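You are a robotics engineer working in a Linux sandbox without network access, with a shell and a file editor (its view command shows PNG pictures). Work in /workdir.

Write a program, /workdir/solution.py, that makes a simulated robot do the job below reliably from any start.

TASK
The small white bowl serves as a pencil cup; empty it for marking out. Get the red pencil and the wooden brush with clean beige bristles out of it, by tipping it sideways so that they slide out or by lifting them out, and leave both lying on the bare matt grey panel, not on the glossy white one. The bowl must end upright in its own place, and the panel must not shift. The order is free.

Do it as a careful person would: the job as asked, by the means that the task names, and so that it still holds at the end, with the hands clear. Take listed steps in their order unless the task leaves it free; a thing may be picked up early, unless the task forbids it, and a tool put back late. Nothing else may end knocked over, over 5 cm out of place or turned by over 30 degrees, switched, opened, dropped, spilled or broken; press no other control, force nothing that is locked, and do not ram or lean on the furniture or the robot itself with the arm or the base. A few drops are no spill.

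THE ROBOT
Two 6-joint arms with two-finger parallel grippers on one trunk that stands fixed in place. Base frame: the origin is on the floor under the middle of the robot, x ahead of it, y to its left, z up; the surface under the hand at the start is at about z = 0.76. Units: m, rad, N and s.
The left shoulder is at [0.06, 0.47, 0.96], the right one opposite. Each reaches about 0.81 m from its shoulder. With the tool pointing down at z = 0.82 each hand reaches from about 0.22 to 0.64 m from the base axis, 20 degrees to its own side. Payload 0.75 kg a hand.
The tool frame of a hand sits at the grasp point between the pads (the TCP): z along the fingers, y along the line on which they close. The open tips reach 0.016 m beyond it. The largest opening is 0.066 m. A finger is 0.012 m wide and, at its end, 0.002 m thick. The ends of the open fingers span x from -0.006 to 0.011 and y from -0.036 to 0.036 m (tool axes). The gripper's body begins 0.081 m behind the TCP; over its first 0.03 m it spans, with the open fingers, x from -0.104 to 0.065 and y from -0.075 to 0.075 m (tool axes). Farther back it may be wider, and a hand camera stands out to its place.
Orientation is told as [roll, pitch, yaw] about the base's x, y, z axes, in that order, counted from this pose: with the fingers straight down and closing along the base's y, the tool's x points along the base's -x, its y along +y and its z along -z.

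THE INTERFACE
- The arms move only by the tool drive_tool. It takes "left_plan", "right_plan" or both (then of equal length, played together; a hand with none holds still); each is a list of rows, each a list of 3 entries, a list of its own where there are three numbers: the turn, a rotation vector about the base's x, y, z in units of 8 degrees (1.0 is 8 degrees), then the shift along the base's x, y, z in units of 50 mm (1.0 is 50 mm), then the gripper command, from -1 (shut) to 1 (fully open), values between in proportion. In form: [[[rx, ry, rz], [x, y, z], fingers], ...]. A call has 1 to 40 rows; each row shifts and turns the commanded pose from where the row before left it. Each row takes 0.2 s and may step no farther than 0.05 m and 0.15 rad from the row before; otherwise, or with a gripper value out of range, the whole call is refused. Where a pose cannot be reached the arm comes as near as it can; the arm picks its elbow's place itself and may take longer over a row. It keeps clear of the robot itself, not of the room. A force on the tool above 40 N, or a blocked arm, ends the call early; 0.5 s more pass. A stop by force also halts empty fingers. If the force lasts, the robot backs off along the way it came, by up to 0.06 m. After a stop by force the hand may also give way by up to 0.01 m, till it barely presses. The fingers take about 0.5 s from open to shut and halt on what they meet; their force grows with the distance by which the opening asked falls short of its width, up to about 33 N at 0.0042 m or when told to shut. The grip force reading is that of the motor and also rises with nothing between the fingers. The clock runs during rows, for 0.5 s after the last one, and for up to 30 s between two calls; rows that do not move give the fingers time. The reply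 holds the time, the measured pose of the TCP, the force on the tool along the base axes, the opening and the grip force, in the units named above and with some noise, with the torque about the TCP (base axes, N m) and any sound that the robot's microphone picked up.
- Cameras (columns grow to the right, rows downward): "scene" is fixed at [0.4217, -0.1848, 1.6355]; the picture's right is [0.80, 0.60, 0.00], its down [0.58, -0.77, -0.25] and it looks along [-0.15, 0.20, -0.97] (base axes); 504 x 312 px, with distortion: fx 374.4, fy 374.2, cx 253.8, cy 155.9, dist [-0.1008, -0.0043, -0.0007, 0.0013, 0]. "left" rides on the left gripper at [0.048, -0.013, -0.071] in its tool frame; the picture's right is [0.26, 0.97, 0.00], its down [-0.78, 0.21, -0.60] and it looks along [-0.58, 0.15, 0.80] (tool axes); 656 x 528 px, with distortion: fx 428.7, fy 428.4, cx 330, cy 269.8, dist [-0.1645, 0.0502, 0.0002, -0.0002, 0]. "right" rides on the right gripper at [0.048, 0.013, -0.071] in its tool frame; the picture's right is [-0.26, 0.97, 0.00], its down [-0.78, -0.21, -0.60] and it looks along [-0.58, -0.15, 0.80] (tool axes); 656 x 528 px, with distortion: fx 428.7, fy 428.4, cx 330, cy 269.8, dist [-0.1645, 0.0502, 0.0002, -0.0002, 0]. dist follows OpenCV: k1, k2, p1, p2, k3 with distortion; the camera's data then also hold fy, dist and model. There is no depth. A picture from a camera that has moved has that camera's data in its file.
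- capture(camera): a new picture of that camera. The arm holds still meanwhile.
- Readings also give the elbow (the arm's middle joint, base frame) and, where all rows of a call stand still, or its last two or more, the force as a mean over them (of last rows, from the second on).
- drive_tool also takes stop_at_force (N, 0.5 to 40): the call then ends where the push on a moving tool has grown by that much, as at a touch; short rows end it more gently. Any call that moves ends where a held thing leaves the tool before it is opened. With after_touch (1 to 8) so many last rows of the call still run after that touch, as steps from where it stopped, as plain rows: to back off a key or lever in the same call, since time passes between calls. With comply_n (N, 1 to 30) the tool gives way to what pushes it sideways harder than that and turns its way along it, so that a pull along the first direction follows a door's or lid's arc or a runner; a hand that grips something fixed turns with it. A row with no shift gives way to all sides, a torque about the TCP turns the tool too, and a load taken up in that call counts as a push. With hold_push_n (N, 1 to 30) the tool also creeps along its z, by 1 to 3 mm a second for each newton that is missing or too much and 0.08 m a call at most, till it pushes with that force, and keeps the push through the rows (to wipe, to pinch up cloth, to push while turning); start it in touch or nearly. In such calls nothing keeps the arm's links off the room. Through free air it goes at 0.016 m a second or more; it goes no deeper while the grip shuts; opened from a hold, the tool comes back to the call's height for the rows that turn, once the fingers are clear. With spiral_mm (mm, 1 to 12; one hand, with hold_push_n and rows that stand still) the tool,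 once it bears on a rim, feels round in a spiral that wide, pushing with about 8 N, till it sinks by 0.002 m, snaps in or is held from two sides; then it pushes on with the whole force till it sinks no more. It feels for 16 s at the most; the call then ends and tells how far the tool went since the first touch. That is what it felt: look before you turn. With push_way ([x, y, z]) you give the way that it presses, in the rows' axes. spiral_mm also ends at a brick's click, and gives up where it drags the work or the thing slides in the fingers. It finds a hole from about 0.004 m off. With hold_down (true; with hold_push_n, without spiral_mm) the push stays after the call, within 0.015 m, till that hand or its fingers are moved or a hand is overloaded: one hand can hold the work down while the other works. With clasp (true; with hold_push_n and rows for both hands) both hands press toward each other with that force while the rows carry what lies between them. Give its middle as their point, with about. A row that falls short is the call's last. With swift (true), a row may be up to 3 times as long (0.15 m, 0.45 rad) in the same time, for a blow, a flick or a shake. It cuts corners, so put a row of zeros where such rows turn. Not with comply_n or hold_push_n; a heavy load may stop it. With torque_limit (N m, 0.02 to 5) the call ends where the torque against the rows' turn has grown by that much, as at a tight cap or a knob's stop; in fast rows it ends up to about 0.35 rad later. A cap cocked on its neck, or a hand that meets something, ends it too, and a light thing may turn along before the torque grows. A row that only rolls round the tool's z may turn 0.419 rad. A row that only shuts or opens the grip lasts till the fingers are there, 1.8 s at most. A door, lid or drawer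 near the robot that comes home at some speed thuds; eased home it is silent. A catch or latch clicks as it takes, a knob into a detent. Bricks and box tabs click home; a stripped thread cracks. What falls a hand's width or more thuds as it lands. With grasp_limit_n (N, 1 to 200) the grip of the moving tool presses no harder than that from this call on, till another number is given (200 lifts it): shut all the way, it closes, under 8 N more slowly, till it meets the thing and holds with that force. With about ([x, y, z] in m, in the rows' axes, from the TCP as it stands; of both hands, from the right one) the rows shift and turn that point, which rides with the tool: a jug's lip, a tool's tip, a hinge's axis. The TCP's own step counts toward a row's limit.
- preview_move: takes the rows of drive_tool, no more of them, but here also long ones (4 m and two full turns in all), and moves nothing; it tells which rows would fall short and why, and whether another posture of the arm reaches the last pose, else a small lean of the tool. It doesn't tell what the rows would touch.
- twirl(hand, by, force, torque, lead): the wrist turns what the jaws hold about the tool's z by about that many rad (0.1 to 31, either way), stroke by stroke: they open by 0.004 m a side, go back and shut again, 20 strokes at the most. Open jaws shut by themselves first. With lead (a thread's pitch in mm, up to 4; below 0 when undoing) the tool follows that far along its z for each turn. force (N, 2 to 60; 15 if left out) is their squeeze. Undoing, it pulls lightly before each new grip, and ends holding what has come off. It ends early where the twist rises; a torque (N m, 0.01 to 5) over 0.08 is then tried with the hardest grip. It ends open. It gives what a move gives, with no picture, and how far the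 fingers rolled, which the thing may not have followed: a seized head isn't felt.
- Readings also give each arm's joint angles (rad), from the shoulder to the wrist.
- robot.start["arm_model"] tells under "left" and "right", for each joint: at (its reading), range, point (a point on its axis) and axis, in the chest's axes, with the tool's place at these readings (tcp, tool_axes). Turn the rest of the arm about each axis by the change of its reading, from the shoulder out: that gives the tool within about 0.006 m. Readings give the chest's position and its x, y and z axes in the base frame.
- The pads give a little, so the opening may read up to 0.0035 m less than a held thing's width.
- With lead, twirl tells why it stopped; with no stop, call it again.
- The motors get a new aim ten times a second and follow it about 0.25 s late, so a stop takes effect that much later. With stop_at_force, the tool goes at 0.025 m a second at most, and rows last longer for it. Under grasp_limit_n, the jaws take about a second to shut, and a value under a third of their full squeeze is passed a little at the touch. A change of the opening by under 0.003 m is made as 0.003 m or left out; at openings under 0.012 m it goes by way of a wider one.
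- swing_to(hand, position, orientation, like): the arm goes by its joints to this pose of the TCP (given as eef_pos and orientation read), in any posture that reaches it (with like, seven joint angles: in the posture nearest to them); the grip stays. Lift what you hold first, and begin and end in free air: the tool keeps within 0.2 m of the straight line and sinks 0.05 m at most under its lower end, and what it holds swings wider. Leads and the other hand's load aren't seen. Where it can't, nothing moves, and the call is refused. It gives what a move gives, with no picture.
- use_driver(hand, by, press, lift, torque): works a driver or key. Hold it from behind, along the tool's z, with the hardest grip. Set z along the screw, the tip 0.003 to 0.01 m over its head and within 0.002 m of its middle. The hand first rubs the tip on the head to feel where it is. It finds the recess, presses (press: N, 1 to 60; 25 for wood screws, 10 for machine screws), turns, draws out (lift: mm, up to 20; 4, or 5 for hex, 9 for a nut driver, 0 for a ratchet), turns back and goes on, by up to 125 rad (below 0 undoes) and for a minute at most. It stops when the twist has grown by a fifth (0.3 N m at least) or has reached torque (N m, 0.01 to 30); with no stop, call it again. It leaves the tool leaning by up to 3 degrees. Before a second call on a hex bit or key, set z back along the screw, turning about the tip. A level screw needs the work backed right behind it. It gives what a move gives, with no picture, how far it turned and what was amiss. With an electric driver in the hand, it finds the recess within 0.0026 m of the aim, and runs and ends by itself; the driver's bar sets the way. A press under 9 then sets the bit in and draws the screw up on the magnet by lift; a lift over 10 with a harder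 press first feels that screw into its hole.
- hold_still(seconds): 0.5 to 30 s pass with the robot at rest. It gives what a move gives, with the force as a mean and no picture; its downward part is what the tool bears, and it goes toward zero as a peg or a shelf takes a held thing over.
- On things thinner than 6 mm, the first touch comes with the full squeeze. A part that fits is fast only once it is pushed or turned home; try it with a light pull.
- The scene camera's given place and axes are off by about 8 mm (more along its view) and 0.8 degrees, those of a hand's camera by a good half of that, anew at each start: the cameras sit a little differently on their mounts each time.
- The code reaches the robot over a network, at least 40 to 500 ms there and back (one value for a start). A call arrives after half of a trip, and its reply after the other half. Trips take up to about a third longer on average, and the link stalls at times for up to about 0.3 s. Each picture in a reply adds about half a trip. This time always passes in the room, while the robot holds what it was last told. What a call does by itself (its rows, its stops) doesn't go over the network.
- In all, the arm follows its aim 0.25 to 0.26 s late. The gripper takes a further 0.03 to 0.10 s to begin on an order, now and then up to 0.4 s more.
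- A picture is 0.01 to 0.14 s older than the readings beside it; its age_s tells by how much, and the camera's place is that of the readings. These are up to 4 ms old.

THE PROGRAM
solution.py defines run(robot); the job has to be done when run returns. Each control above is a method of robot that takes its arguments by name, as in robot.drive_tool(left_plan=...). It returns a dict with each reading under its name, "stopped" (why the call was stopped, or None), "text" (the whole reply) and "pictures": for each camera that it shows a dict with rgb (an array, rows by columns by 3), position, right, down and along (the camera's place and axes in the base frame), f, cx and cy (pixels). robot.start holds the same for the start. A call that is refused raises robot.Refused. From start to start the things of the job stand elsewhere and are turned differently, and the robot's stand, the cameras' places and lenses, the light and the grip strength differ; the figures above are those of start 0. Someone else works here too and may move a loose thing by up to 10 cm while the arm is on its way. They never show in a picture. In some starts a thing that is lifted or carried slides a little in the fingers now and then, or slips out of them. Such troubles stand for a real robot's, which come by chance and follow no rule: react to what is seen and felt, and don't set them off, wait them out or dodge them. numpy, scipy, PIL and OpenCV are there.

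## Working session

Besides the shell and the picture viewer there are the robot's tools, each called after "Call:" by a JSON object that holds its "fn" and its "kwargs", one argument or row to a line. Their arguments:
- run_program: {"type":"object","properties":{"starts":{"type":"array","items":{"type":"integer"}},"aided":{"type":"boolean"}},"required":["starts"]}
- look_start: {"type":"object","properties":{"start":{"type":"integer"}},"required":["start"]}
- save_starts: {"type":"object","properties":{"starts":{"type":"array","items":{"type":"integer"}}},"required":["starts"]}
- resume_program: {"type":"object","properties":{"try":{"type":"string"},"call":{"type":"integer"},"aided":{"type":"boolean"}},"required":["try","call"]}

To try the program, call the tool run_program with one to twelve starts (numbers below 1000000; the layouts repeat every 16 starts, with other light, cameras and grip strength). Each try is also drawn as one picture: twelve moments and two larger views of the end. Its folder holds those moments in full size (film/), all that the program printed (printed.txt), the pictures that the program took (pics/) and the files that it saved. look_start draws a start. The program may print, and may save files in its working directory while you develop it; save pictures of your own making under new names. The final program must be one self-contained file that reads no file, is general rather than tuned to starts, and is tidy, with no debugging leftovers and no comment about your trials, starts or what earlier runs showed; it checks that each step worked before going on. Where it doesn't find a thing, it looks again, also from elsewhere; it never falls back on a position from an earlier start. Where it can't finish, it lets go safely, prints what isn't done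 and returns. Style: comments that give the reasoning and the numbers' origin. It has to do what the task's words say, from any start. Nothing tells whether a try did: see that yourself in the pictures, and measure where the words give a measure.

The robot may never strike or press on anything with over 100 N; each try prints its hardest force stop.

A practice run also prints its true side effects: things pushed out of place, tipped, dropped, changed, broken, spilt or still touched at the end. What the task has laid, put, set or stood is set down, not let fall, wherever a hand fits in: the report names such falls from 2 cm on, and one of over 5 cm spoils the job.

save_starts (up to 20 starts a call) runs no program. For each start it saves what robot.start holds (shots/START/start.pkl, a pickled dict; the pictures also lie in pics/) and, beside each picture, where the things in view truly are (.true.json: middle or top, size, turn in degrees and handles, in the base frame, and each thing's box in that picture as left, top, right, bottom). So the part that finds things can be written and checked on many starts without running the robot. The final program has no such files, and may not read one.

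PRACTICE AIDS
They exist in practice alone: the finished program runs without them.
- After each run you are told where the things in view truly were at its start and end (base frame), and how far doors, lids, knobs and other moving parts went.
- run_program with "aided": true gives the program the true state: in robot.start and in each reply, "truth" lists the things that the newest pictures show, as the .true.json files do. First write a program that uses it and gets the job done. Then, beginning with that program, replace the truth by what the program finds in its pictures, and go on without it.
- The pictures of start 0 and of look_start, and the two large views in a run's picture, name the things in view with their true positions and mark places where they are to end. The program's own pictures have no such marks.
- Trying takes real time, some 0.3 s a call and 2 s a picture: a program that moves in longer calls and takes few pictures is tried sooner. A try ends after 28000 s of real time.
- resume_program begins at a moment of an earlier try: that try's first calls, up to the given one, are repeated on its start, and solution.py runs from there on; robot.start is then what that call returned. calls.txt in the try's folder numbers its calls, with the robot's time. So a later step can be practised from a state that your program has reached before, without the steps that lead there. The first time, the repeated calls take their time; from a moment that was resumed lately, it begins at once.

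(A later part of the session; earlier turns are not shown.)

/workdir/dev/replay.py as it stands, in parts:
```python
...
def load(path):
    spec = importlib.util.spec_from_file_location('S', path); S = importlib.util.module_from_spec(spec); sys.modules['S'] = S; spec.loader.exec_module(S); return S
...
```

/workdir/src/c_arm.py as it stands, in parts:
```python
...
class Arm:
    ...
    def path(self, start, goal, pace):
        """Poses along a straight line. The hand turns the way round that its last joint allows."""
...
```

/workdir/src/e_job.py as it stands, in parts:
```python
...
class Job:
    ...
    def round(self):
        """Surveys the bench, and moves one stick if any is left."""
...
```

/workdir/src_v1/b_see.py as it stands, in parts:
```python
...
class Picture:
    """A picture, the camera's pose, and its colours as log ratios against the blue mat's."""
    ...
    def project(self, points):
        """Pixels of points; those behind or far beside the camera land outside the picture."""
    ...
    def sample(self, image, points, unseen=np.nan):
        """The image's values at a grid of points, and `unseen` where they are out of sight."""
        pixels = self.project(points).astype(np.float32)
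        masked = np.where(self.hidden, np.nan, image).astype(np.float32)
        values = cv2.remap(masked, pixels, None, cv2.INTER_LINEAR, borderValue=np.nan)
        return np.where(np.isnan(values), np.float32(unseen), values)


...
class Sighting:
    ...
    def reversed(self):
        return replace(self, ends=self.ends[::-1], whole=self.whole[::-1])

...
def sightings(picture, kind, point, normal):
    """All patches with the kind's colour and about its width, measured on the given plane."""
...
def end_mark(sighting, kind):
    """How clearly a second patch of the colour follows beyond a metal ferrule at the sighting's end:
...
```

```bash
cd /workdir && python - <<'E'
from PIL import Image
r='runs/034_start143/pics/'
W=Image.new('RGB',(1312,528+500))
W.paste(Image.open(r+'168_left.png'),(0,500)); W.paste(Image.open(r+'170_left.png'),(656,500))
im=Image.open(r+'166_scene.png').convert('RGB'); W.paste(im.resize((808,500),Image.BICUBIC),(0,0))
import json,numpy as np,sys
sys.path.insert(0,'.'); import solution as S
d=json.load(open(r+'166_scene.json')); d['rgb']=np.array(im); u,v=S.Picture(d).project(np.array([0.303,0.037,0.77])).astype(int)
W.paste(im.crop((u-50,v-50,u+50,v+50)).resize((500,500),Image.NEAREST),(810,0))
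W.save('view/f143.png')
E
python - <<'E'
import pickle,numpy as np
np.set_printoptions(suppress=True)
start,log=pickle.load(open('/workdir/runs/034_start117/log.pkl','rb'))
for i in list(range(77,84))+list(range(100,106)):
    n,k,r=log[i]
    if n=='drive_tool': print(i+1,len(k['right_plan']),r['right_eef_pos'],r['right_force'],r['right_ft_torque'],r['right_grip_width'],r['right_joint angles'],r['stopped'] and 'STOP')
E
```

```text
78 1 [0.2943, 0.0514, 0.8055] [-6.8, -14.9, 3.2] [-0.22, -0.02, 0.0] 0.0181 [1.169, 0.934, 0.0, 0.929, -0.066, 1.244, -0.421] None
79 4 [0.2949, 0.0512, 0.7909] [-2.1, -0.5, 5.1] [-0.49, 0.1, -0.04] 0.0181 [1.168, 0.953, 0.0, 0.939, -0.063, 1.21, -0.422] None
80 4 [0.2956, 0.0485, 0.7754] [-3.4, -5.9, 8.3] [-0.43, 0.39, 0.07] 0.0184 [1.168, 0.981, 0.0, 0.939, -0.07, 1.197, -0.417] None
81 3 [0.2959, 0.0491, 0.7757] [-8.5, -20.8, 14.8] [-0.88, 0.47, 0.01] 0.0186 [1.168, 0.981, 0.0, 0.937, -0.072, 1.196, -0.419] None
82 1 [0.2951, 0.0492, 0.7754] [-3.5, -10.3, 0.1] [0.32, -0.07, -0.01] 0.0103 [1.168, 0.981, 0.0, 0.937, -0.066, 1.197, -0.421] STOP
83 1 [0.2928, 0.0433, 0.7774] [-1.4, -4.9, -9.7] [0.42, -0.21, 0.07] 0.0054 [1.168, 0.979, 0.0, 0.934, -0.066, 1.234, -0.422] None
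84 1 [0.2929, 0.0436, 0.7785] [1.7, 1.3, -7.8] [0.38, -0.18, 0.04] 0.0154 [1.168, 0.979, 0.0, 0.934, -0.066, 1.236, -0.424] None
101 1 [0.2917, 0.0451, 0.8066] [-10.0, -20.5, 1.5] [0.22, -0.18, 0.02] 0.0175 [1.169, 0.904, 0.0, 0.983, -0.063, 1.222, -0.422] None
102 4 [0.2919, 0.0467, 0.7915] [-5.7, -10.3, 3.5] [0.19, -0.2, 0.04] 0.0175 [1.169, 0.934, 0.0, 0.976, -0.063, 1.199, -0.426] None
103 4 [0.2916, 0.0451, 0.7797] [2.8, 6.0, 5.0] [-0.39, 0.24, -0.03] 0.0175 [1.169, 0.944, 0.0, 0.998, -0.065, 1.164, -0.417] None
104 3 [0.2925, 0.0458, 0.7755] [-11.6, -29.4, 6.3] [0.22, 0.0, 0.03] 0.0178 [1.169, 0.962, 0.0, 0.976, -0.066, 1.176, -0.417] None
105 1 [0.2919, 0.0469, 0.7754] [-2.2, -2.9, 10.9] [-0.67, 0.39, -0.09] 0.0054 [1.169, 0.963, 0.0, 0.976, -0.065, 1.175, -0.412] None
106 9 [0.2922, 0.0464, 0.8356] [-1.6, -2.2, -10.1] [0.43, -0.26, 0.03] 0.0054 [1.169, 0.881, 0.0, 0.925, -0.063, 1.311, -0.419] None
```

View /workdir/view/f143.png

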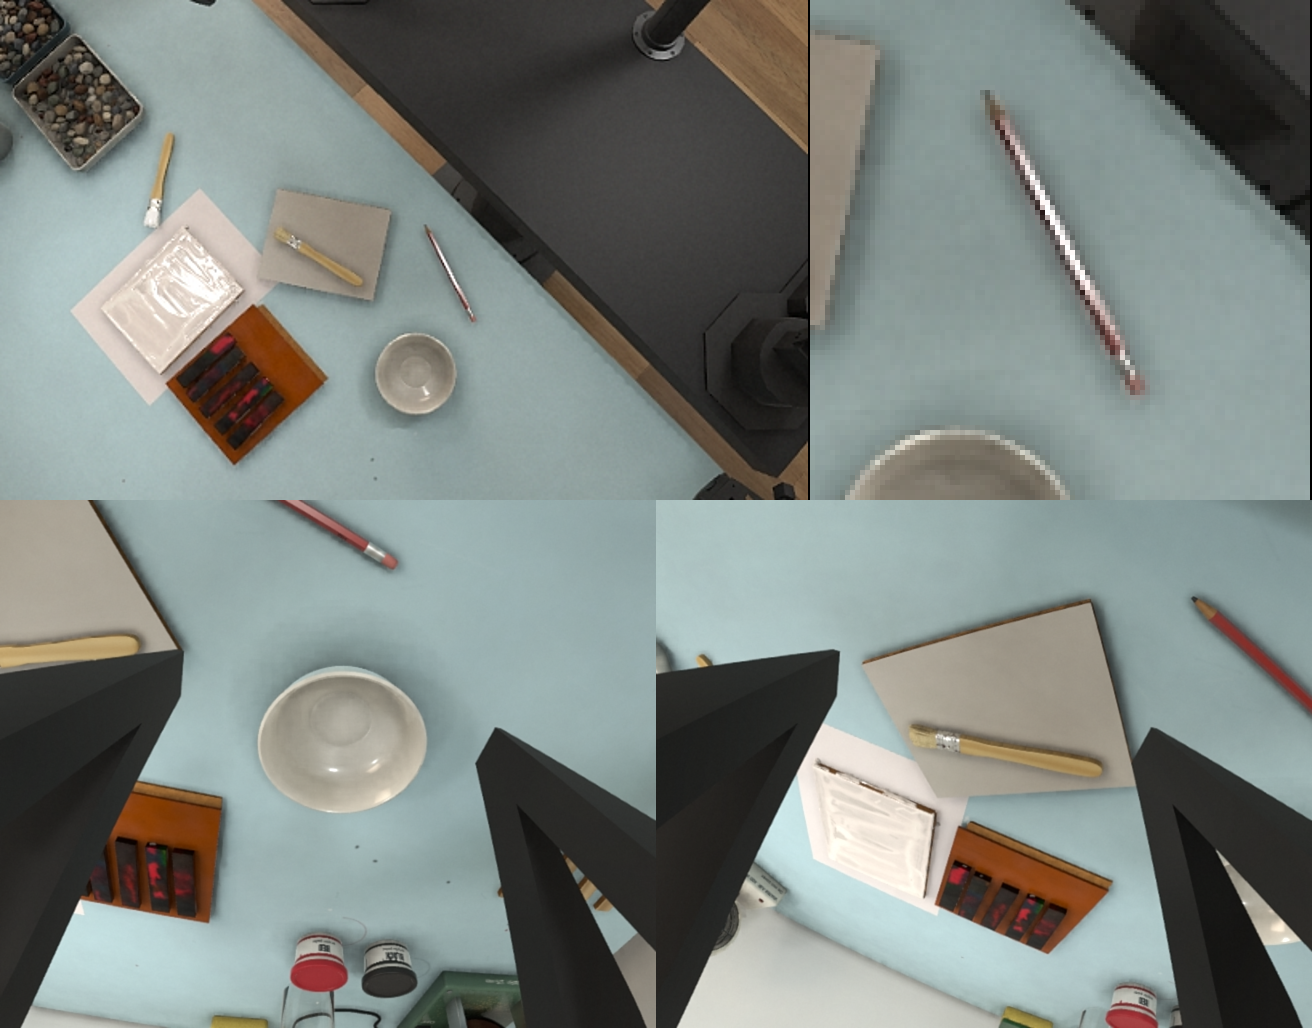

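```bash
cd /workdir && python - <<'E'
import pickle,numpy as np,re,glob,os
np.set_printoptions(suppress=True, linewidth=200)
start,log=pickle.load(open('runs/034_start117/log.pkl','rb'))
for i in range(24,34):
    n,k,r=log[i]
    if n=='drive_tool': print(i+1,len(k['left_plan']),r['left_eef_pos'],r['left_orientation'],r['left_force'],r['left_grip_width'],r['left_joint angles'][1:4])
# upward force after the second leg, over what the first leg had
vals=[]
for run in sorted(glob.glob('runs/01[3-9]_*')+glob.glob('runs/02*')+glob.glob('runs/03[34]*')):
    if not os.path.exists(run+'/log.pkl') or not os.path.exists(run+'/notes.txt'): continue
    start,log=pickle.load(open(run+'/log.pkl','rb')); last=None
    for l in open(run+'/notes.txt'):
        if 'close fit' in l: last=l
        if 'at grasp' in l:
            m=re.search(r'\[(\w+) \[(.*?)\] yaw (\S+) rise (\S+)\]',last)
            if not m: continue
            n=int(l.split()[0]); s=list(log[n-1][1])[0].split('_')[0]; flat=float(m.group(2).split()[2])<785
            if any(e[0]!='drive_tool' for e in log[n-3:n]): continue
            F=[e[2][s+'_force'][2] for e in log[n-3:n]]; z=[e[2][s+'_eef_pos'][2] for e in log[n-3:n]]
            vals.append((round(F[1]-max(F[0],5),1),run[5:],n,flat,F,round(1e3*(z[1]-z[2]),1)))
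print(len(vals))
for v in sorted(vals)[::-1][:12]: print(v)
E
grep -h -A2 "eased" runs/0*/notes.txt | grep -v "^--" | cut -c1-90 | grep -B1 -E " grip |missed" | head -50
```

```text
25 8 [0.5093, 0.1886, 0.8599] [0.066, -0.222, -1.681] [-1.4, 0.5, -8.3] 0.0143 [0.621, 0.0, 1.342]
26 24 [0.4388, -0.1023, 0.899] [0.075, -0.63, -0.661] [-15.5, 29.1, -0.6] 0.0135 [0.984, 0.0, 0.644]
27 8 [0.4369, -0.1007, 0.8128] [0.075, -0.63, -0.663] [-13.7, 25.1, 2.8] 0.0135 [1.061, 0.0, 0.782]
28 4 [0.4412, -0.106, 0.8028] [0.079, -0.641, -0.667] [-10.5, 19.4, 3.7] 0.0135 [1.11, 0.0, 0.721]
29 4 [0.4426, -0.1076, 0.7957] [0.07, -0.646, -0.649] [-10.1, 20.1, 4.5] 0.0135 [1.133, 0.0, 0.703]
30 4 [0.4408, -0.1049, 0.7861] [0.089, -0.638, -0.682] [-9.4, 18.1, 4.9] 0.0135 [1.134, 0.0, 0.73]
31 1 [0.4416, -0.1044, 0.7861] [0.089, -0.637, -0.681] [-2.3, 5.9, 5.0] 0.0254 [1.134, 0.0, 0.728]
32 6 [0.4267, -0.0952, 0.8104] [0.073, -0.632, -0.651] [14.0, -26.8, -5.6] 0.0257 [1.016, 0.0, 0.883]
33 5 [0.4254, -0.0945, 0.9] [0.08, -0.627, -0.656] [0.8, 0.7, -8.2] 0.0257 [0.904, 0.0, 0.791]
34 20 [0.3083, 0.4682, 1.0063] [0.0, -0.029, -0.005] [1.2, 0.2, -8.7] 0.0656 [-0.368, 0.0, 2.124]
232
(3.2, '034_start117', 81, True, [5.1, 8.3, 14.8], -0.3)
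(2.4, '027_start999999', 71, True, [4.4, 7.4, 13.9], 0.7)
(2.0, '026_start16', 54, False, [1.0, 7.0, 5.3], 6.2)
(1.9, '029_start16', 54, False, [2.3, 6.9, 5.8], 7.1)
(1.7, '020_start8', 23, False, [4.9, 6.7, 5.6], 7.3)
(1.3, '013_start5', 23, False, [5.2, 6.5, 5.5], 5.0)
(1.2, '034_start132', 125, True, [4.8, 6.2, 11.9], 4.7)
(1.2, '013_start0', 23, False, [1.6, 6.2, 5.9], 6.3)
(1.1, '029_start16', 23, False, [5.1, 6.2, 5.3], 6.0)
(1.1, '026_start7', 23, False, [5.4, 6.5, 3.2], 9.7)
(1.0, '029_start999999', 55, False, [5.0, 6.0, 4.5], 7.7)
(1.0, '017_start1', 75, True, [5.0, 6.0, 10.2], 3.4)
114 eased [0.2 0.3 1.9]
115 grip 0.0130
--
 78 eased [-0.6 -0.5  3.2]
 79 grip 0.0057
--
 51 eased [-0.3 -1.1  2.1]
 52 grip 0.0130
--
 66 eased [1.4 1.2 3. ]
 67 grip 0.0130
--
283 eased [ 1.7 -0.5  4.7]
284 grip 0.0056
--
 55 eased [ 0.6 -2.7  2.2]
 56 grip 0.0060
```

```bash
cd /workdir && cat > dev/t_false.py <<'E'
"""All 'elsewhere' candidates in stored pictures, with what lies beside them."""
import sys, glob, json, os
os.environ['OMP_NUM_THREADS']=os.environ['OPENBLAS_NUM_THREADS']='1'
import numpy as np, cv2
from PIL import Image
from multiprocessing import Pool
sys.path.insert(0,'dev'); import final_v3 as S
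def one(f):
    d=json.load(open(f[:-4]+'.json'))
    if 'scene' not in f and d['position'][2]<0.94: return []
    d['rgb']=np.array(Image.open(f).convert('RGB')); P=S.Picture(d); out=[]
    for kind in S.KINDS:
        for s in S.sightings(P,kind,S.PANEL_Z*S.UP,S.UP):
            share=s.length/np.ptp(kind.paint); marks=[S.end_mark(e,kind) for e in (s.reversed(),s)]
            if not (0.7<share<1.25 and all(s.whole) and (kind is S.PENCIL or max(marks)>0.09)): continue
            side=np.cross(s.axis,S.UP); pts=np.linspace(*s.ends,15)+np.array([-0.017,0.017])[:,None,None]*side
            plain=(np.maximum(P.warm,P.yellow)<0.4)&(P.light>-0.9)
            v=P.sample(plain,pts,0.5).mean(axis=1)
            out.append((f,kind.name,np.round(s.ends.mean(0)[:2],2).tolist(),round(share,2),round(float(max(marks)),2),np.round(v,2).tolist()))
    return out
if __name__=='__main__':
    import pickle
    fs=[f for a in sys.argv[1:] for f in sorted(glob.glob(a+'/pics/*.png'))]
    with Pool(2) as p: res=[o for out in p.imap(one,fs,8) for o in out]
    pickle.dump(res,open('view/false.pkl','wb')); print(len(fs),len(res))
E
time timeout 570 python dev/t_false.py runs/03[0-4]_* runs/026_* runs/027_*
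```

```text
2485 1991
real	0m58.283s
user	1m46.388s
sys	0m5.534s
```

```bash
cd /workdir && ls dev src && wc -l src/*.py solution.py && cat src/a_head.py src/b_see.py
```

```text
dev:
an1.py
an2.py
an3.py
an4.py
an5.py
an6.py
an7.py
an8.py
an9.py
arm0.py
build.sh
cand_v3.py
endcheck.py
ev.py
exp1.py
exp2.py
fault.py
fbuild.sh
final.sh
final_v1.py
final_v2.py
final_v3.py
forces.py
heldview.py
kin0.py
mont.py
nt.sh
probe.py
replay.py
replay2.py
seq.py
slides.py
spy.py
t_col.py
t_dbg.py
t_false.py
t_fit.py
t_marks.py
t_mask.py
t_neck.py
t_pan.py
t_plan.py
t_plan2.py
t_rel.py
t_s12.py
t_scene.py
t_share.py
t_sight.py
t_size.py
t_track.py
t_view.py
touch.py
touch2.py

src:
a_head.py
b_see.py
c_arm.py
d_plan.py
e_job.py
   128 src/a_head.py
   273 src/b_see.py
   337 src/c_arm.py
   251 src/d_plan.py
   316 src/e_job.py
  1287 solution.py
  2592 total
"""Lift the red pencil and the clean brush out of the bowl and lay them on the grey panel.

The scene camera says roughly where things are. A hand then measures them with its own camera,
because only that camera is fixed to the fingers. One "stick" (pencil or brush) at a time is taken,
carried and set down, and the bench is surveyed anew after each move, so a slip or a thing that
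somebody has shifted merely leads to another round. The bowl itself is never gripped.
Units are m, rad and s, in the base frame.
"""
from contextlib import suppress
from copy import copy
from dataclasses import dataclass, replace
from itertools import product

import cv2
import numpy as np
from scipy import ndimage
from scipy.optimize import least_squares, lsq_linear
from scipy.spatial import cKDTree
from scipy.spatial.transform import Rotation

UP = np.array([0.0, 0.0, 1.0])
FINGERS_DOWN = np.diag([-1.0, 1.0, -1.0])  # tool axes at orientation [0, 0, 0]

# The bench and the things' own sizes; where they stand is always taken from pictures.
TABLE_Z = 0.760
PANEL_Z = TABLE_Z + 0.008
PANEL_HALF = np.array([0.149, 0.191]) / 2
RIM_Z = TABLE_Z + 0.051
BOWL_RADIUS = 0.059
BOWL_WALL = ((0.0, 0.028, 0.046, 0.055, 0.0575), (0.004, 0.004, 0.018, 0.035, 0.049))  # radius, height

# The gripper, from the robot's description.
FULL_OPENING = 0.066
TIP_REACH = 0.016  # the tips end this far beyond the TCP
TIP_HALF_WIDTH = 0.006


class Setback(Exception):
    """A step did not work out; the job goes on from a fresh look at the bench."""


def unit(v):
    return v / np.linalg.norm(v, axis=-1, keepdims=True)


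def wrap(angle, period=2 * np.pi):
    return (angle + period / 2) % period - period / 2


def turn(vector):
    """Rotation matrix of a rotation vector."""
    return cv2.Rodrigues(np.asarray(vector, float))[0]


def turn_vector(matrix):
    return Rotation.from_matrix(matrix).as_rotvec()


def heading(yaw, rise=0.0):
    return np.array([np.cos(yaw) * np.cos(rise), np.sin(yaw) * np.cos(rise), np.sin(rise)])


def axes_along(x):
    """Axes with the given x, a level y and z pointing downward."""
    y = unit(np.cross(x, UP))
    return np.stack([x, y, np.cross(x, y)], axis=-1)


def ramp(value, low, high):
    """0 at low, 1 at high, and in proportion between."""
    return np.clip((value - low) / (high - low), 0.0, 1.0)


@dataclass(frozen=True)
class Kind:
    """The pencil or the brush. Places along it count from its middle toward its blunt end."""
    name: str
    length: float
    thickness: float
    gripped: float  # the most that shut fingers read on it; the pads give a little
    widths: tuple  # places along it, and its widths there
    paint: tuple   # where its long one-coloured part begins and ends

    def width(self, place):
        return np.interp(place, *self.widths)


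PENCIL = Kind("pencil", length=0.172, thickness=0.0075, gripped=0.007,
              widths=((-0.086, -0.070), (0.002, 0.008)), paint=(-0.073, 0.062))
BRUSH = Kind("brush", length=0.165, thickness=0.008, gripped=0.015,
             widths=((-0.025, -0.005, 0.010, 0.050), (0.017, 0.013, 0.013, 0.017)), paint=(-0.031, 0.0825))
KINDS = (PENCIL, BRUSH)


@dataclass(frozen=True)
class Stick:
    """Where the pencil or the brush is; axis points to its blunt end."""
    kind: Kind
    middle: np.ndarray
    axis: np.ndarray

    def at(self, place):
        return self.middle + np.multiply.outer(place, self.axis)

    def line(self, count=25):
        return self.at(np.linspace(-0.5, 0.5, count) * self.kind.length)

    def shifted(self, shift):
        return replace(self, middle=self.middle + shift)


@dataclass(frozen=True)
class Panel:
    """The grey panel's top face; yaw is the direction of its short side."""
    middle: np.ndarray
    yaw: float

    def local(self, points):
        return ((points - self.middle) @ turn(self.yaw * UP))[..., :2]

    def world(self, local):
        return self.middle + local @ turn(self.yaw * UP)[:, :2].T

    def margin(self, points):
        """How far inside the edge the points are, seen from above."""
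        return (PANEL_HALF - np.abs(self.local(points))).min(axis=-1)


# ---------------------------------------------------------------------------- seeing

class Picture:
    """A picture, the camera's pose, and its colours as log ratios against the blue mat's."""

    def __init__(self, data):
        self.lens = np.array([[data["f"], 0, data["cx"]], [0, data["fy"], data["cy"]], [0, 0, 1.0]])
        self.distortion = np.asarray(data["dist"], float)
        self.place = np.array(data["position"], float)
        self.axes = Rotation.from_matrix(np.array([data["right"], data["down"], data["along"]]).T).as_matrix()
        self.tcp = None  # set for a hand's camera

        # The offset of 6 grey levels keeps the grain of dark pixels out of the ratios.
        logs = np.log(cv2.GaussianBlur(data["rgb"].astype(np.float32), (0, 0), 0.8) + 6)
        red, green, blue = np.moveaxis(logs, -1, 0)
        warm, yellow = red - green, green - blue
        # The mat is the least red of the bright things; its colour stands for light and cast.
        bright = green > np.percentile(green, 90) - 0.7
        smooth = cv2.blur(warm, (7, 7))
        mat = bright & (smooth <= np.percentile(smooth[bright], 25))
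        self.warm, self.yellow, self.light = (a - np.median(a[mat]) for a in (warm, yellow, green))

        # The robot is black, and its parts always reach in from the picture's border.
        dark = (self.light < -0.65) & (self.warm < 0.3) & (self.yellow < 0.3)
        labels, _ = ndimage.label(np.pad(ndimage.binary_opening(dark, border_value=1), 1, constant_values=True))
        self.hidden = labels[1:-1, 1:-1] == labels[0, 0]

    def colour(self, kind):
        """How much each pixel looks like the kind's paint. Sun and shade move warm and yellow
        alike, so differences of the two hold in both. Mat, bowl and panel give up to 0.1, paint 0.35 and up."""
        if kind is PENCIL:
            return self.warm - self.yellow
        return (1.8 * self.yellow - 0.9 * self.warm) * (self.warm < 0.55)  # redder is the orange board

    def greyness(self):
        """1 on grey and white things, 0 on the mat and on coloured or dark ones."""
        return (ramp(self.warm - 0.5 * self.yellow, 0.035, 0.085) * ramp(self.light, -1.2, -0.9)
                * ramp(np.maximum(self.warm, self.yellow), 0.45, 0.35))

    def project(self, points):
        """Pixels of points; those behind or far beside the camera land outside the picture."""
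        local = (points - self.place) @ self.axes
        x, y = np.moveaxis(local[..., :2] / np.maximum(local[..., 2:], 1e-6), -1, 0)
        k1, k2, p1, p2 = self.distortion[:4]
        r2 = np.minimum(x * x + y * y, 1.5)
        gain = 1 + k1 * r2 + k2 * r2 * r2
        bent = np.stack([x * gain + 2 * p1 * x * y + p2 * (r2 + 2 * x * x),
                         y * gain + 2 * p2 * x * y + p1 * (r2 + 2 * y * y)], axis=-1)
        return np.where(r2[..., None] < 1.5, bent * np.diag(self.lens)[:2] + self.lens[:2, 2], -99.0)

    def rays(self, pixels):
        """Unit directions in which the pixels look."""
        flat = cv2.undistortPoints(np.asarray(pixels, float).reshape(-1, 1, 2), self.lens, self.distortion)[:, 0]
        return unit(np.c_[flat, np.ones(len(flat))]) @ self.axes.T

    def on_plane(self, pixels, point, normal):
        rays = self.rays(pixels)
        slope = np.minimum(rays @ normal, -0.05)  # rays that miss the plane end far away
        return self.place + rays * (((point - self.place) @ normal) / slope)[:, None]

    def sample(self, image, points, unseen=np.nan):
        """The image's values at a grid of points, and `unseen` where they are out of sight."""
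        pixels = self.project(points).astype(np.float32)
        masked = np.where(self.hidden, np.nan, image).astype(np.float32)
        values = cv2.remap(masked, pixels, None, cv2.INTER_LINEAR, borderValue=np.nan)
        return np.where(np.isnan(values), np.float32(unseen), values)


CELL = 0.002  # of the maps in which things are sought; about a pixel of the scene camera


def grid(z, near=None, reach=0.0):
    """Level grid of points round a place, or over all of the bench that the hands can reach."""
    (x0, y0), (x1, y1) = ((0.10, -0.65), (0.85, 0.65)) if near is None else (near[:2] - reach, near[:2] + reach)
    x, y = np.meshgrid(np.arange(x0, x1, CELL), np.arange(y0, y1, CELL), indexing="ij")
    return np.stack([x, y, np.full_like(x, z)], axis=-1)


def patch_contrast(grey, inside):
    """For each cell of a greyness map: how much greyer it is just inside an outline than just outside.
    `inside` holds the distance inside the outline; the bands leave 3 mm for blur and perspective."""
    inner, outer = (inside > 0.003) & (inside < 0.020), (inside < -0.003) & (inside > -0.012)
    return cv2.filter2D(grey, -1, (inner / inner.sum() - outer / outer.sum()).astype(np.float32))


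def kernel_points(reach):
    steps = np.arange(-round(reach / CELL), round(reach / CELL) + 1) * CELL
    return np.stack(np.meshgrid(steps, steps, [0.0], indexing="ij"), axis=-1)[:, :, 0]


def find_bowl(picture, near=None):
    """The middle of the bowl's rim, or None. The bowl is the only round grey patch of its size."""
    points = grid(RIM_Z, near, 0.12)
    grey = picture.sample(picture.greyness(), points, 0.5)
    score = patch_contrast(grey, BOWL_RADIUS - np.linalg.norm(kernel_points(0.075), axis=-1))
    best = np.unravel_index(score.argmax(), score.shape)
    return points[best] if score[best] > 0.55 else None


def find_panel(picture, near=None):
    """The grey panel, or None. The white panel lies on white paper, so it has no mat round it,
    and the paper is too large to fit the outline on more than two sides."""
    points = grid(PANEL_Z, None if near is None else near.middle, 0.17)
    grey = picture.sample(picture.greyness(), points, 0.5)
    yaws = np.arange(0, 180, 3) if near is None else np.degrees(near.yaw) + np.arange(-12, 13, 3)
    found, highest = None, 0.65 if near is None else 0.25  # a near look may see only a part of it
    for yaw in np.radians(yaws):
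        score = patch_contrast(grey, Panel(np.zeros(3), yaw).margin(kernel_points(0.135)))
        if near is not None:
            # What the picture leaves open stays as it was.
            score -= 2.0 * np.linalg.norm(points - near.middle, axis=-1).astype(np.float32)
        best = np.unravel_index(score.argmax(), score.shape)
        if score[best] > highest:
            found, highest = Panel(points[best], yaw), score[best]
    return found


def panel_edge_rays(picture, panel, reach):
    """Rays to the top face's edge, sought across the expected outline from the inside outward:
    the first sharp change of colour is the edge, whether the mat or the brown side follows."""
    step = 0.5 * np.linalg.norm(panel.middle - picture.place) / picture.lens[0, 0]  # half a pixel
    across = np.arange(-reach, reach, step)
    lines = []
    for axis, sign in product((0, 1), (-1, 1)):
        along = np.arange(0.008 - PANEL_HALF[1 - axis], PANEL_HALF[1 - axis] - 0.008, 0.001)
        pair = np.meshgrid(sign * (PANEL_HALF[axis] + across), along[:len(along) // 4 * 4])
        lines.append(panel.world(np.stack(pair[::1 - 2 * axis], axis=-1)))
    points = np.concatenate(lines)
    # Four neighbouring lines are averaged against the grain; chroma changes less than light does.
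    change = 0.0
    for image, weight in ((picture.warm, 1.0), (picture.yellow, 0.6), (picture.light, 0.25)):
        values = picture.sample(image, points).reshape(-1, 4, len(across)).mean(axis=1)
        change = change + (weight * ndimage.gaussian_filter1d(values, 1.5, axis=1, order=1)) ** 2
    change = np.sqrt(change)
    points = points.reshape(-1, 4, len(across), 3).mean(axis=1)
    rays = []
    for profile, line in zip(change, points):
        if np.isnan(profile).any() or profile.max() < 0.006:
            continue
        peak = np.argmax(profile > max(0.006, 0.35 * profile.max()))
        while peak + 1 < len(profile) and profile[peak + 1] > profile[peak]:
            peak += 1
        rays.append(line[peak] - picture.place)
    return unit(np.reshape(rays, (-1, 3)))


@dataclass(frozen=True)
class Sighting:
    """A long patch of paint in a picture: its centre line's two ends, laid on an assumed plane."""
    picture: Picture
    ends: np.ndarray
    whole: tuple  # for each end: is it the paint's own end, and not cut off by a finger or the border
    width: float

    def reversed(self):
        return replace(self, ends=self.ends[::-1], whole=self.whole[::-1])

    @property
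    def length(self):
        return np.linalg.norm(self.ends[1] - self.ends[0])

    @property
    def axis(self):
        return unit(self.ends[1] - self.ends[0])


def sightings(picture, kind, point, normal):
    """All patches with the kind's colour and about its width, measured on the given plane."""
    colour = np.where(picture.hidden, 0, picture.colour(kind))
    cut = ndimage.binary_dilation(picture.hidden, iterations=4, border_value=1)
    labels, _ = ndimage.label(colour > 0.17, np.ones((3, 3)))
    found = []
    for label, box in enumerate(ndimage.find_objects(labels), 1):
        patch = labels[box] == label
        if patch.sum() < 30:
            continue
        # The outline lies where the colour has fallen to half; this also sheds reflections.
        parts, _ = ndimage.label(patch & (colour[box] > 0.5 * np.percentile(colour[box][patch], 85)), np.ones((3, 3)))
        rows, columns = np.nonzero(parts == np.bincount(parts[parts > 0]).argmax())
        rows, columns = rows + box[0].start, columns + box[1].start
        if len(rows) >= 30:
            points = picture.on_plane(np.c_[columns, rows], point, normal)
            found.append(centre_line(picture, points, cut[rows, columns], normal))
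    widest = max(kind.widths[1])
    return [s for s in found if s and 0.3 * widest < s.width < 1.3 * widest + 0.004]


def centre_line(picture, points, cut, normal):
    """Fits a line through the middles of a patch's slices. It leaves out those that are cut off,
    and those that bulge because something of the same colour lies behind."""
    origin, count = np.median(points, axis=0), 20
    core = points[np.linalg.norm(points - origin, axis=1) < 0.05]
    if len(core) < 20:
        return None
    axis = np.linalg.svd(core - core.mean(axis=0), full_matrices=False)[2][0]
    side = np.cross(normal, axis)
    along, across = (points - origin) @ axis, (points - origin) @ side
    slices = ((along - along.min()) / (np.ptp(along) + 1e-9) * count).astype(int) == np.arange(count)[:, None]
    slices = slices[slices.any(axis=1)]
    if not 0.03 < np.ptp(along) < 0.25 or len(slices) < 8:
        return None
    bounds = np.array([np.percentile(across[s], (1, 99)) for s in slices])
    places, middles, widths = np.array([along[s].mean() for s in slices]), bounds.mean(axis=1), np.ptp(bounds, axis=1)
    pixel = np.linalg.norm(origin - picture.place) / picture.lens[0, 0]
    sound = ~(slices & cut).any(axis=1) & (widths < 1.3 * np.median(widths) + 2 * pixel)
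    used = np.flatnonzero(sound[1:-1]) + 1
    if len(used) < 5:
        return None
    line = np.array([0.0, np.median(middles[used])])
    for _ in range(4):
        errors = np.abs(np.polyval(line, places) - middles)
        line = np.polyfit(places[used], middles[used], 1, w=1 / (errors[used] + np.median(errors[used]) + 1e-5))
    sound &= errors < 0.002 + 1.5 * pixel
    limits = np.array([along.min(), along.max()])
    ends = origin + np.outer(limits, axis) + np.outer(np.polyval(line, limits), side)
    return Sighting(picture, ends, (sound[:2].all(), sound[-2:].all()), np.median(widths[used]))


def end_mark(sighting, kind):
    """How clearly a second patch of the colour follows beyond a metal ferrule at the sighting's end:
    the pencil's eraser, or beige bristles. Slats and the brush that is white with glue have none."""
    beyond = np.arange(0.003, 0.045 if kind is BRUSH else 0.025, 0.001)
    points = sighting.ends[1] + np.outer(beyond, sighting.axis)
    colour = sighting.picture.sample(sighting.picture.colour(kind), points[None], 0.0)[0]
    return np.minimum(colour - 0.09, colour - np.minimum.accumulate(colour)).max()


def find_stick(picture, kind, bowl, panel):
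    """A first estimate of the pencil or the brush anywhere in a picture, or None. In the bowl and on
    the panel there is nothing like them but each other; elsewhere they must show in full."""
    found = []
    for z in (RIM_Z, PANEL_Z):
        for sighting in sightings(picture, kind, z * UP, UP):
            in_bowl = np.linalg.norm((np.linspace(*sighting.ends, 9) - bowl)[:, :2], axis=1).min() < BOWL_RADIUS - 0.01
            share = sighting.length / np.ptp(kind.paint)
            marks = [end_mark(each, kind) for each in (sighting.reversed(), sighting)]
            in_full = share > 0.7 and all(sighting.whole) and (kind is PENCIL or max(marks) > 0.09)
            on_panel = panel.margin(sighting.ends.mean(axis=0)) > 0
            if in_bowl != (z == RIM_Z) or not 0.45 < share < 1.25 or not (in_bowl or on_panel or in_full):
                continue
            # Order the ends toward the blunt one; where no mark shows, that is the outer one.
            remote = np.linalg.norm(sighting.ends - (bowl if in_bowl else panel.middle), axis=1)
            order = remote if max(marks) < 0.06 else marks if kind is PENCIL else marks[::-1]
            ends = sighting.ends[np.argsort(order)]
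            stick = stick_through(kind, ends)
            if in_bowl:
                # With one end in the bowl it leans on the rim, rising by 0.35 of its length.
                inside = np.linalg.norm((stick.line(2) - bowl)[:, :2], axis=1) < BOWL_RADIUS
                raised = 0.35 * share * (int(inside[0]) - int(inside[1])) * np.array(kind.paint)
                rays = ends - picture.place
                stick = stick_through(kind, ends + rays * (raised / rays[:, 2])[:, None])
            found.append((abs(share - 1) - (in_bowl or on_panel), stick))
    return min(found, key=lambda pair: pair[0])[1] if found else None


def stick_through(kind, ends):
    axis = unit(ends[1] - ends[0])
    return Stick(kind, ends.mean(axis=0) - np.mean(kind.paint) * axis, axis)


def sight_stick(picture, guess):
    """The sighting that goes with an estimate, ordered toward the blunt end, or None."""
    kind, frame = guess.kind, axes_along(guess.axis)
    found = []
    for sighting in sightings(picture, kind, guess.middle, -frame[:, 2]):
        sighting = sighting if sighting.axis @ guess.axis > 0 else sighting.reversed()
        along, across, _ = (sighting.ends.mean(axis=0) - guess.at(np.mean(kind.paint))) @ frame
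        # The scene camera and the arm's readings together are off by up to 35 mm.
        if abs(across) < 0.04 and abs(along) < 0.06 and sighting.axis @ guess.axis > 0.9:
            found.append(sighting)
    return max(found, key=lambda s: s.length, default=None)
```

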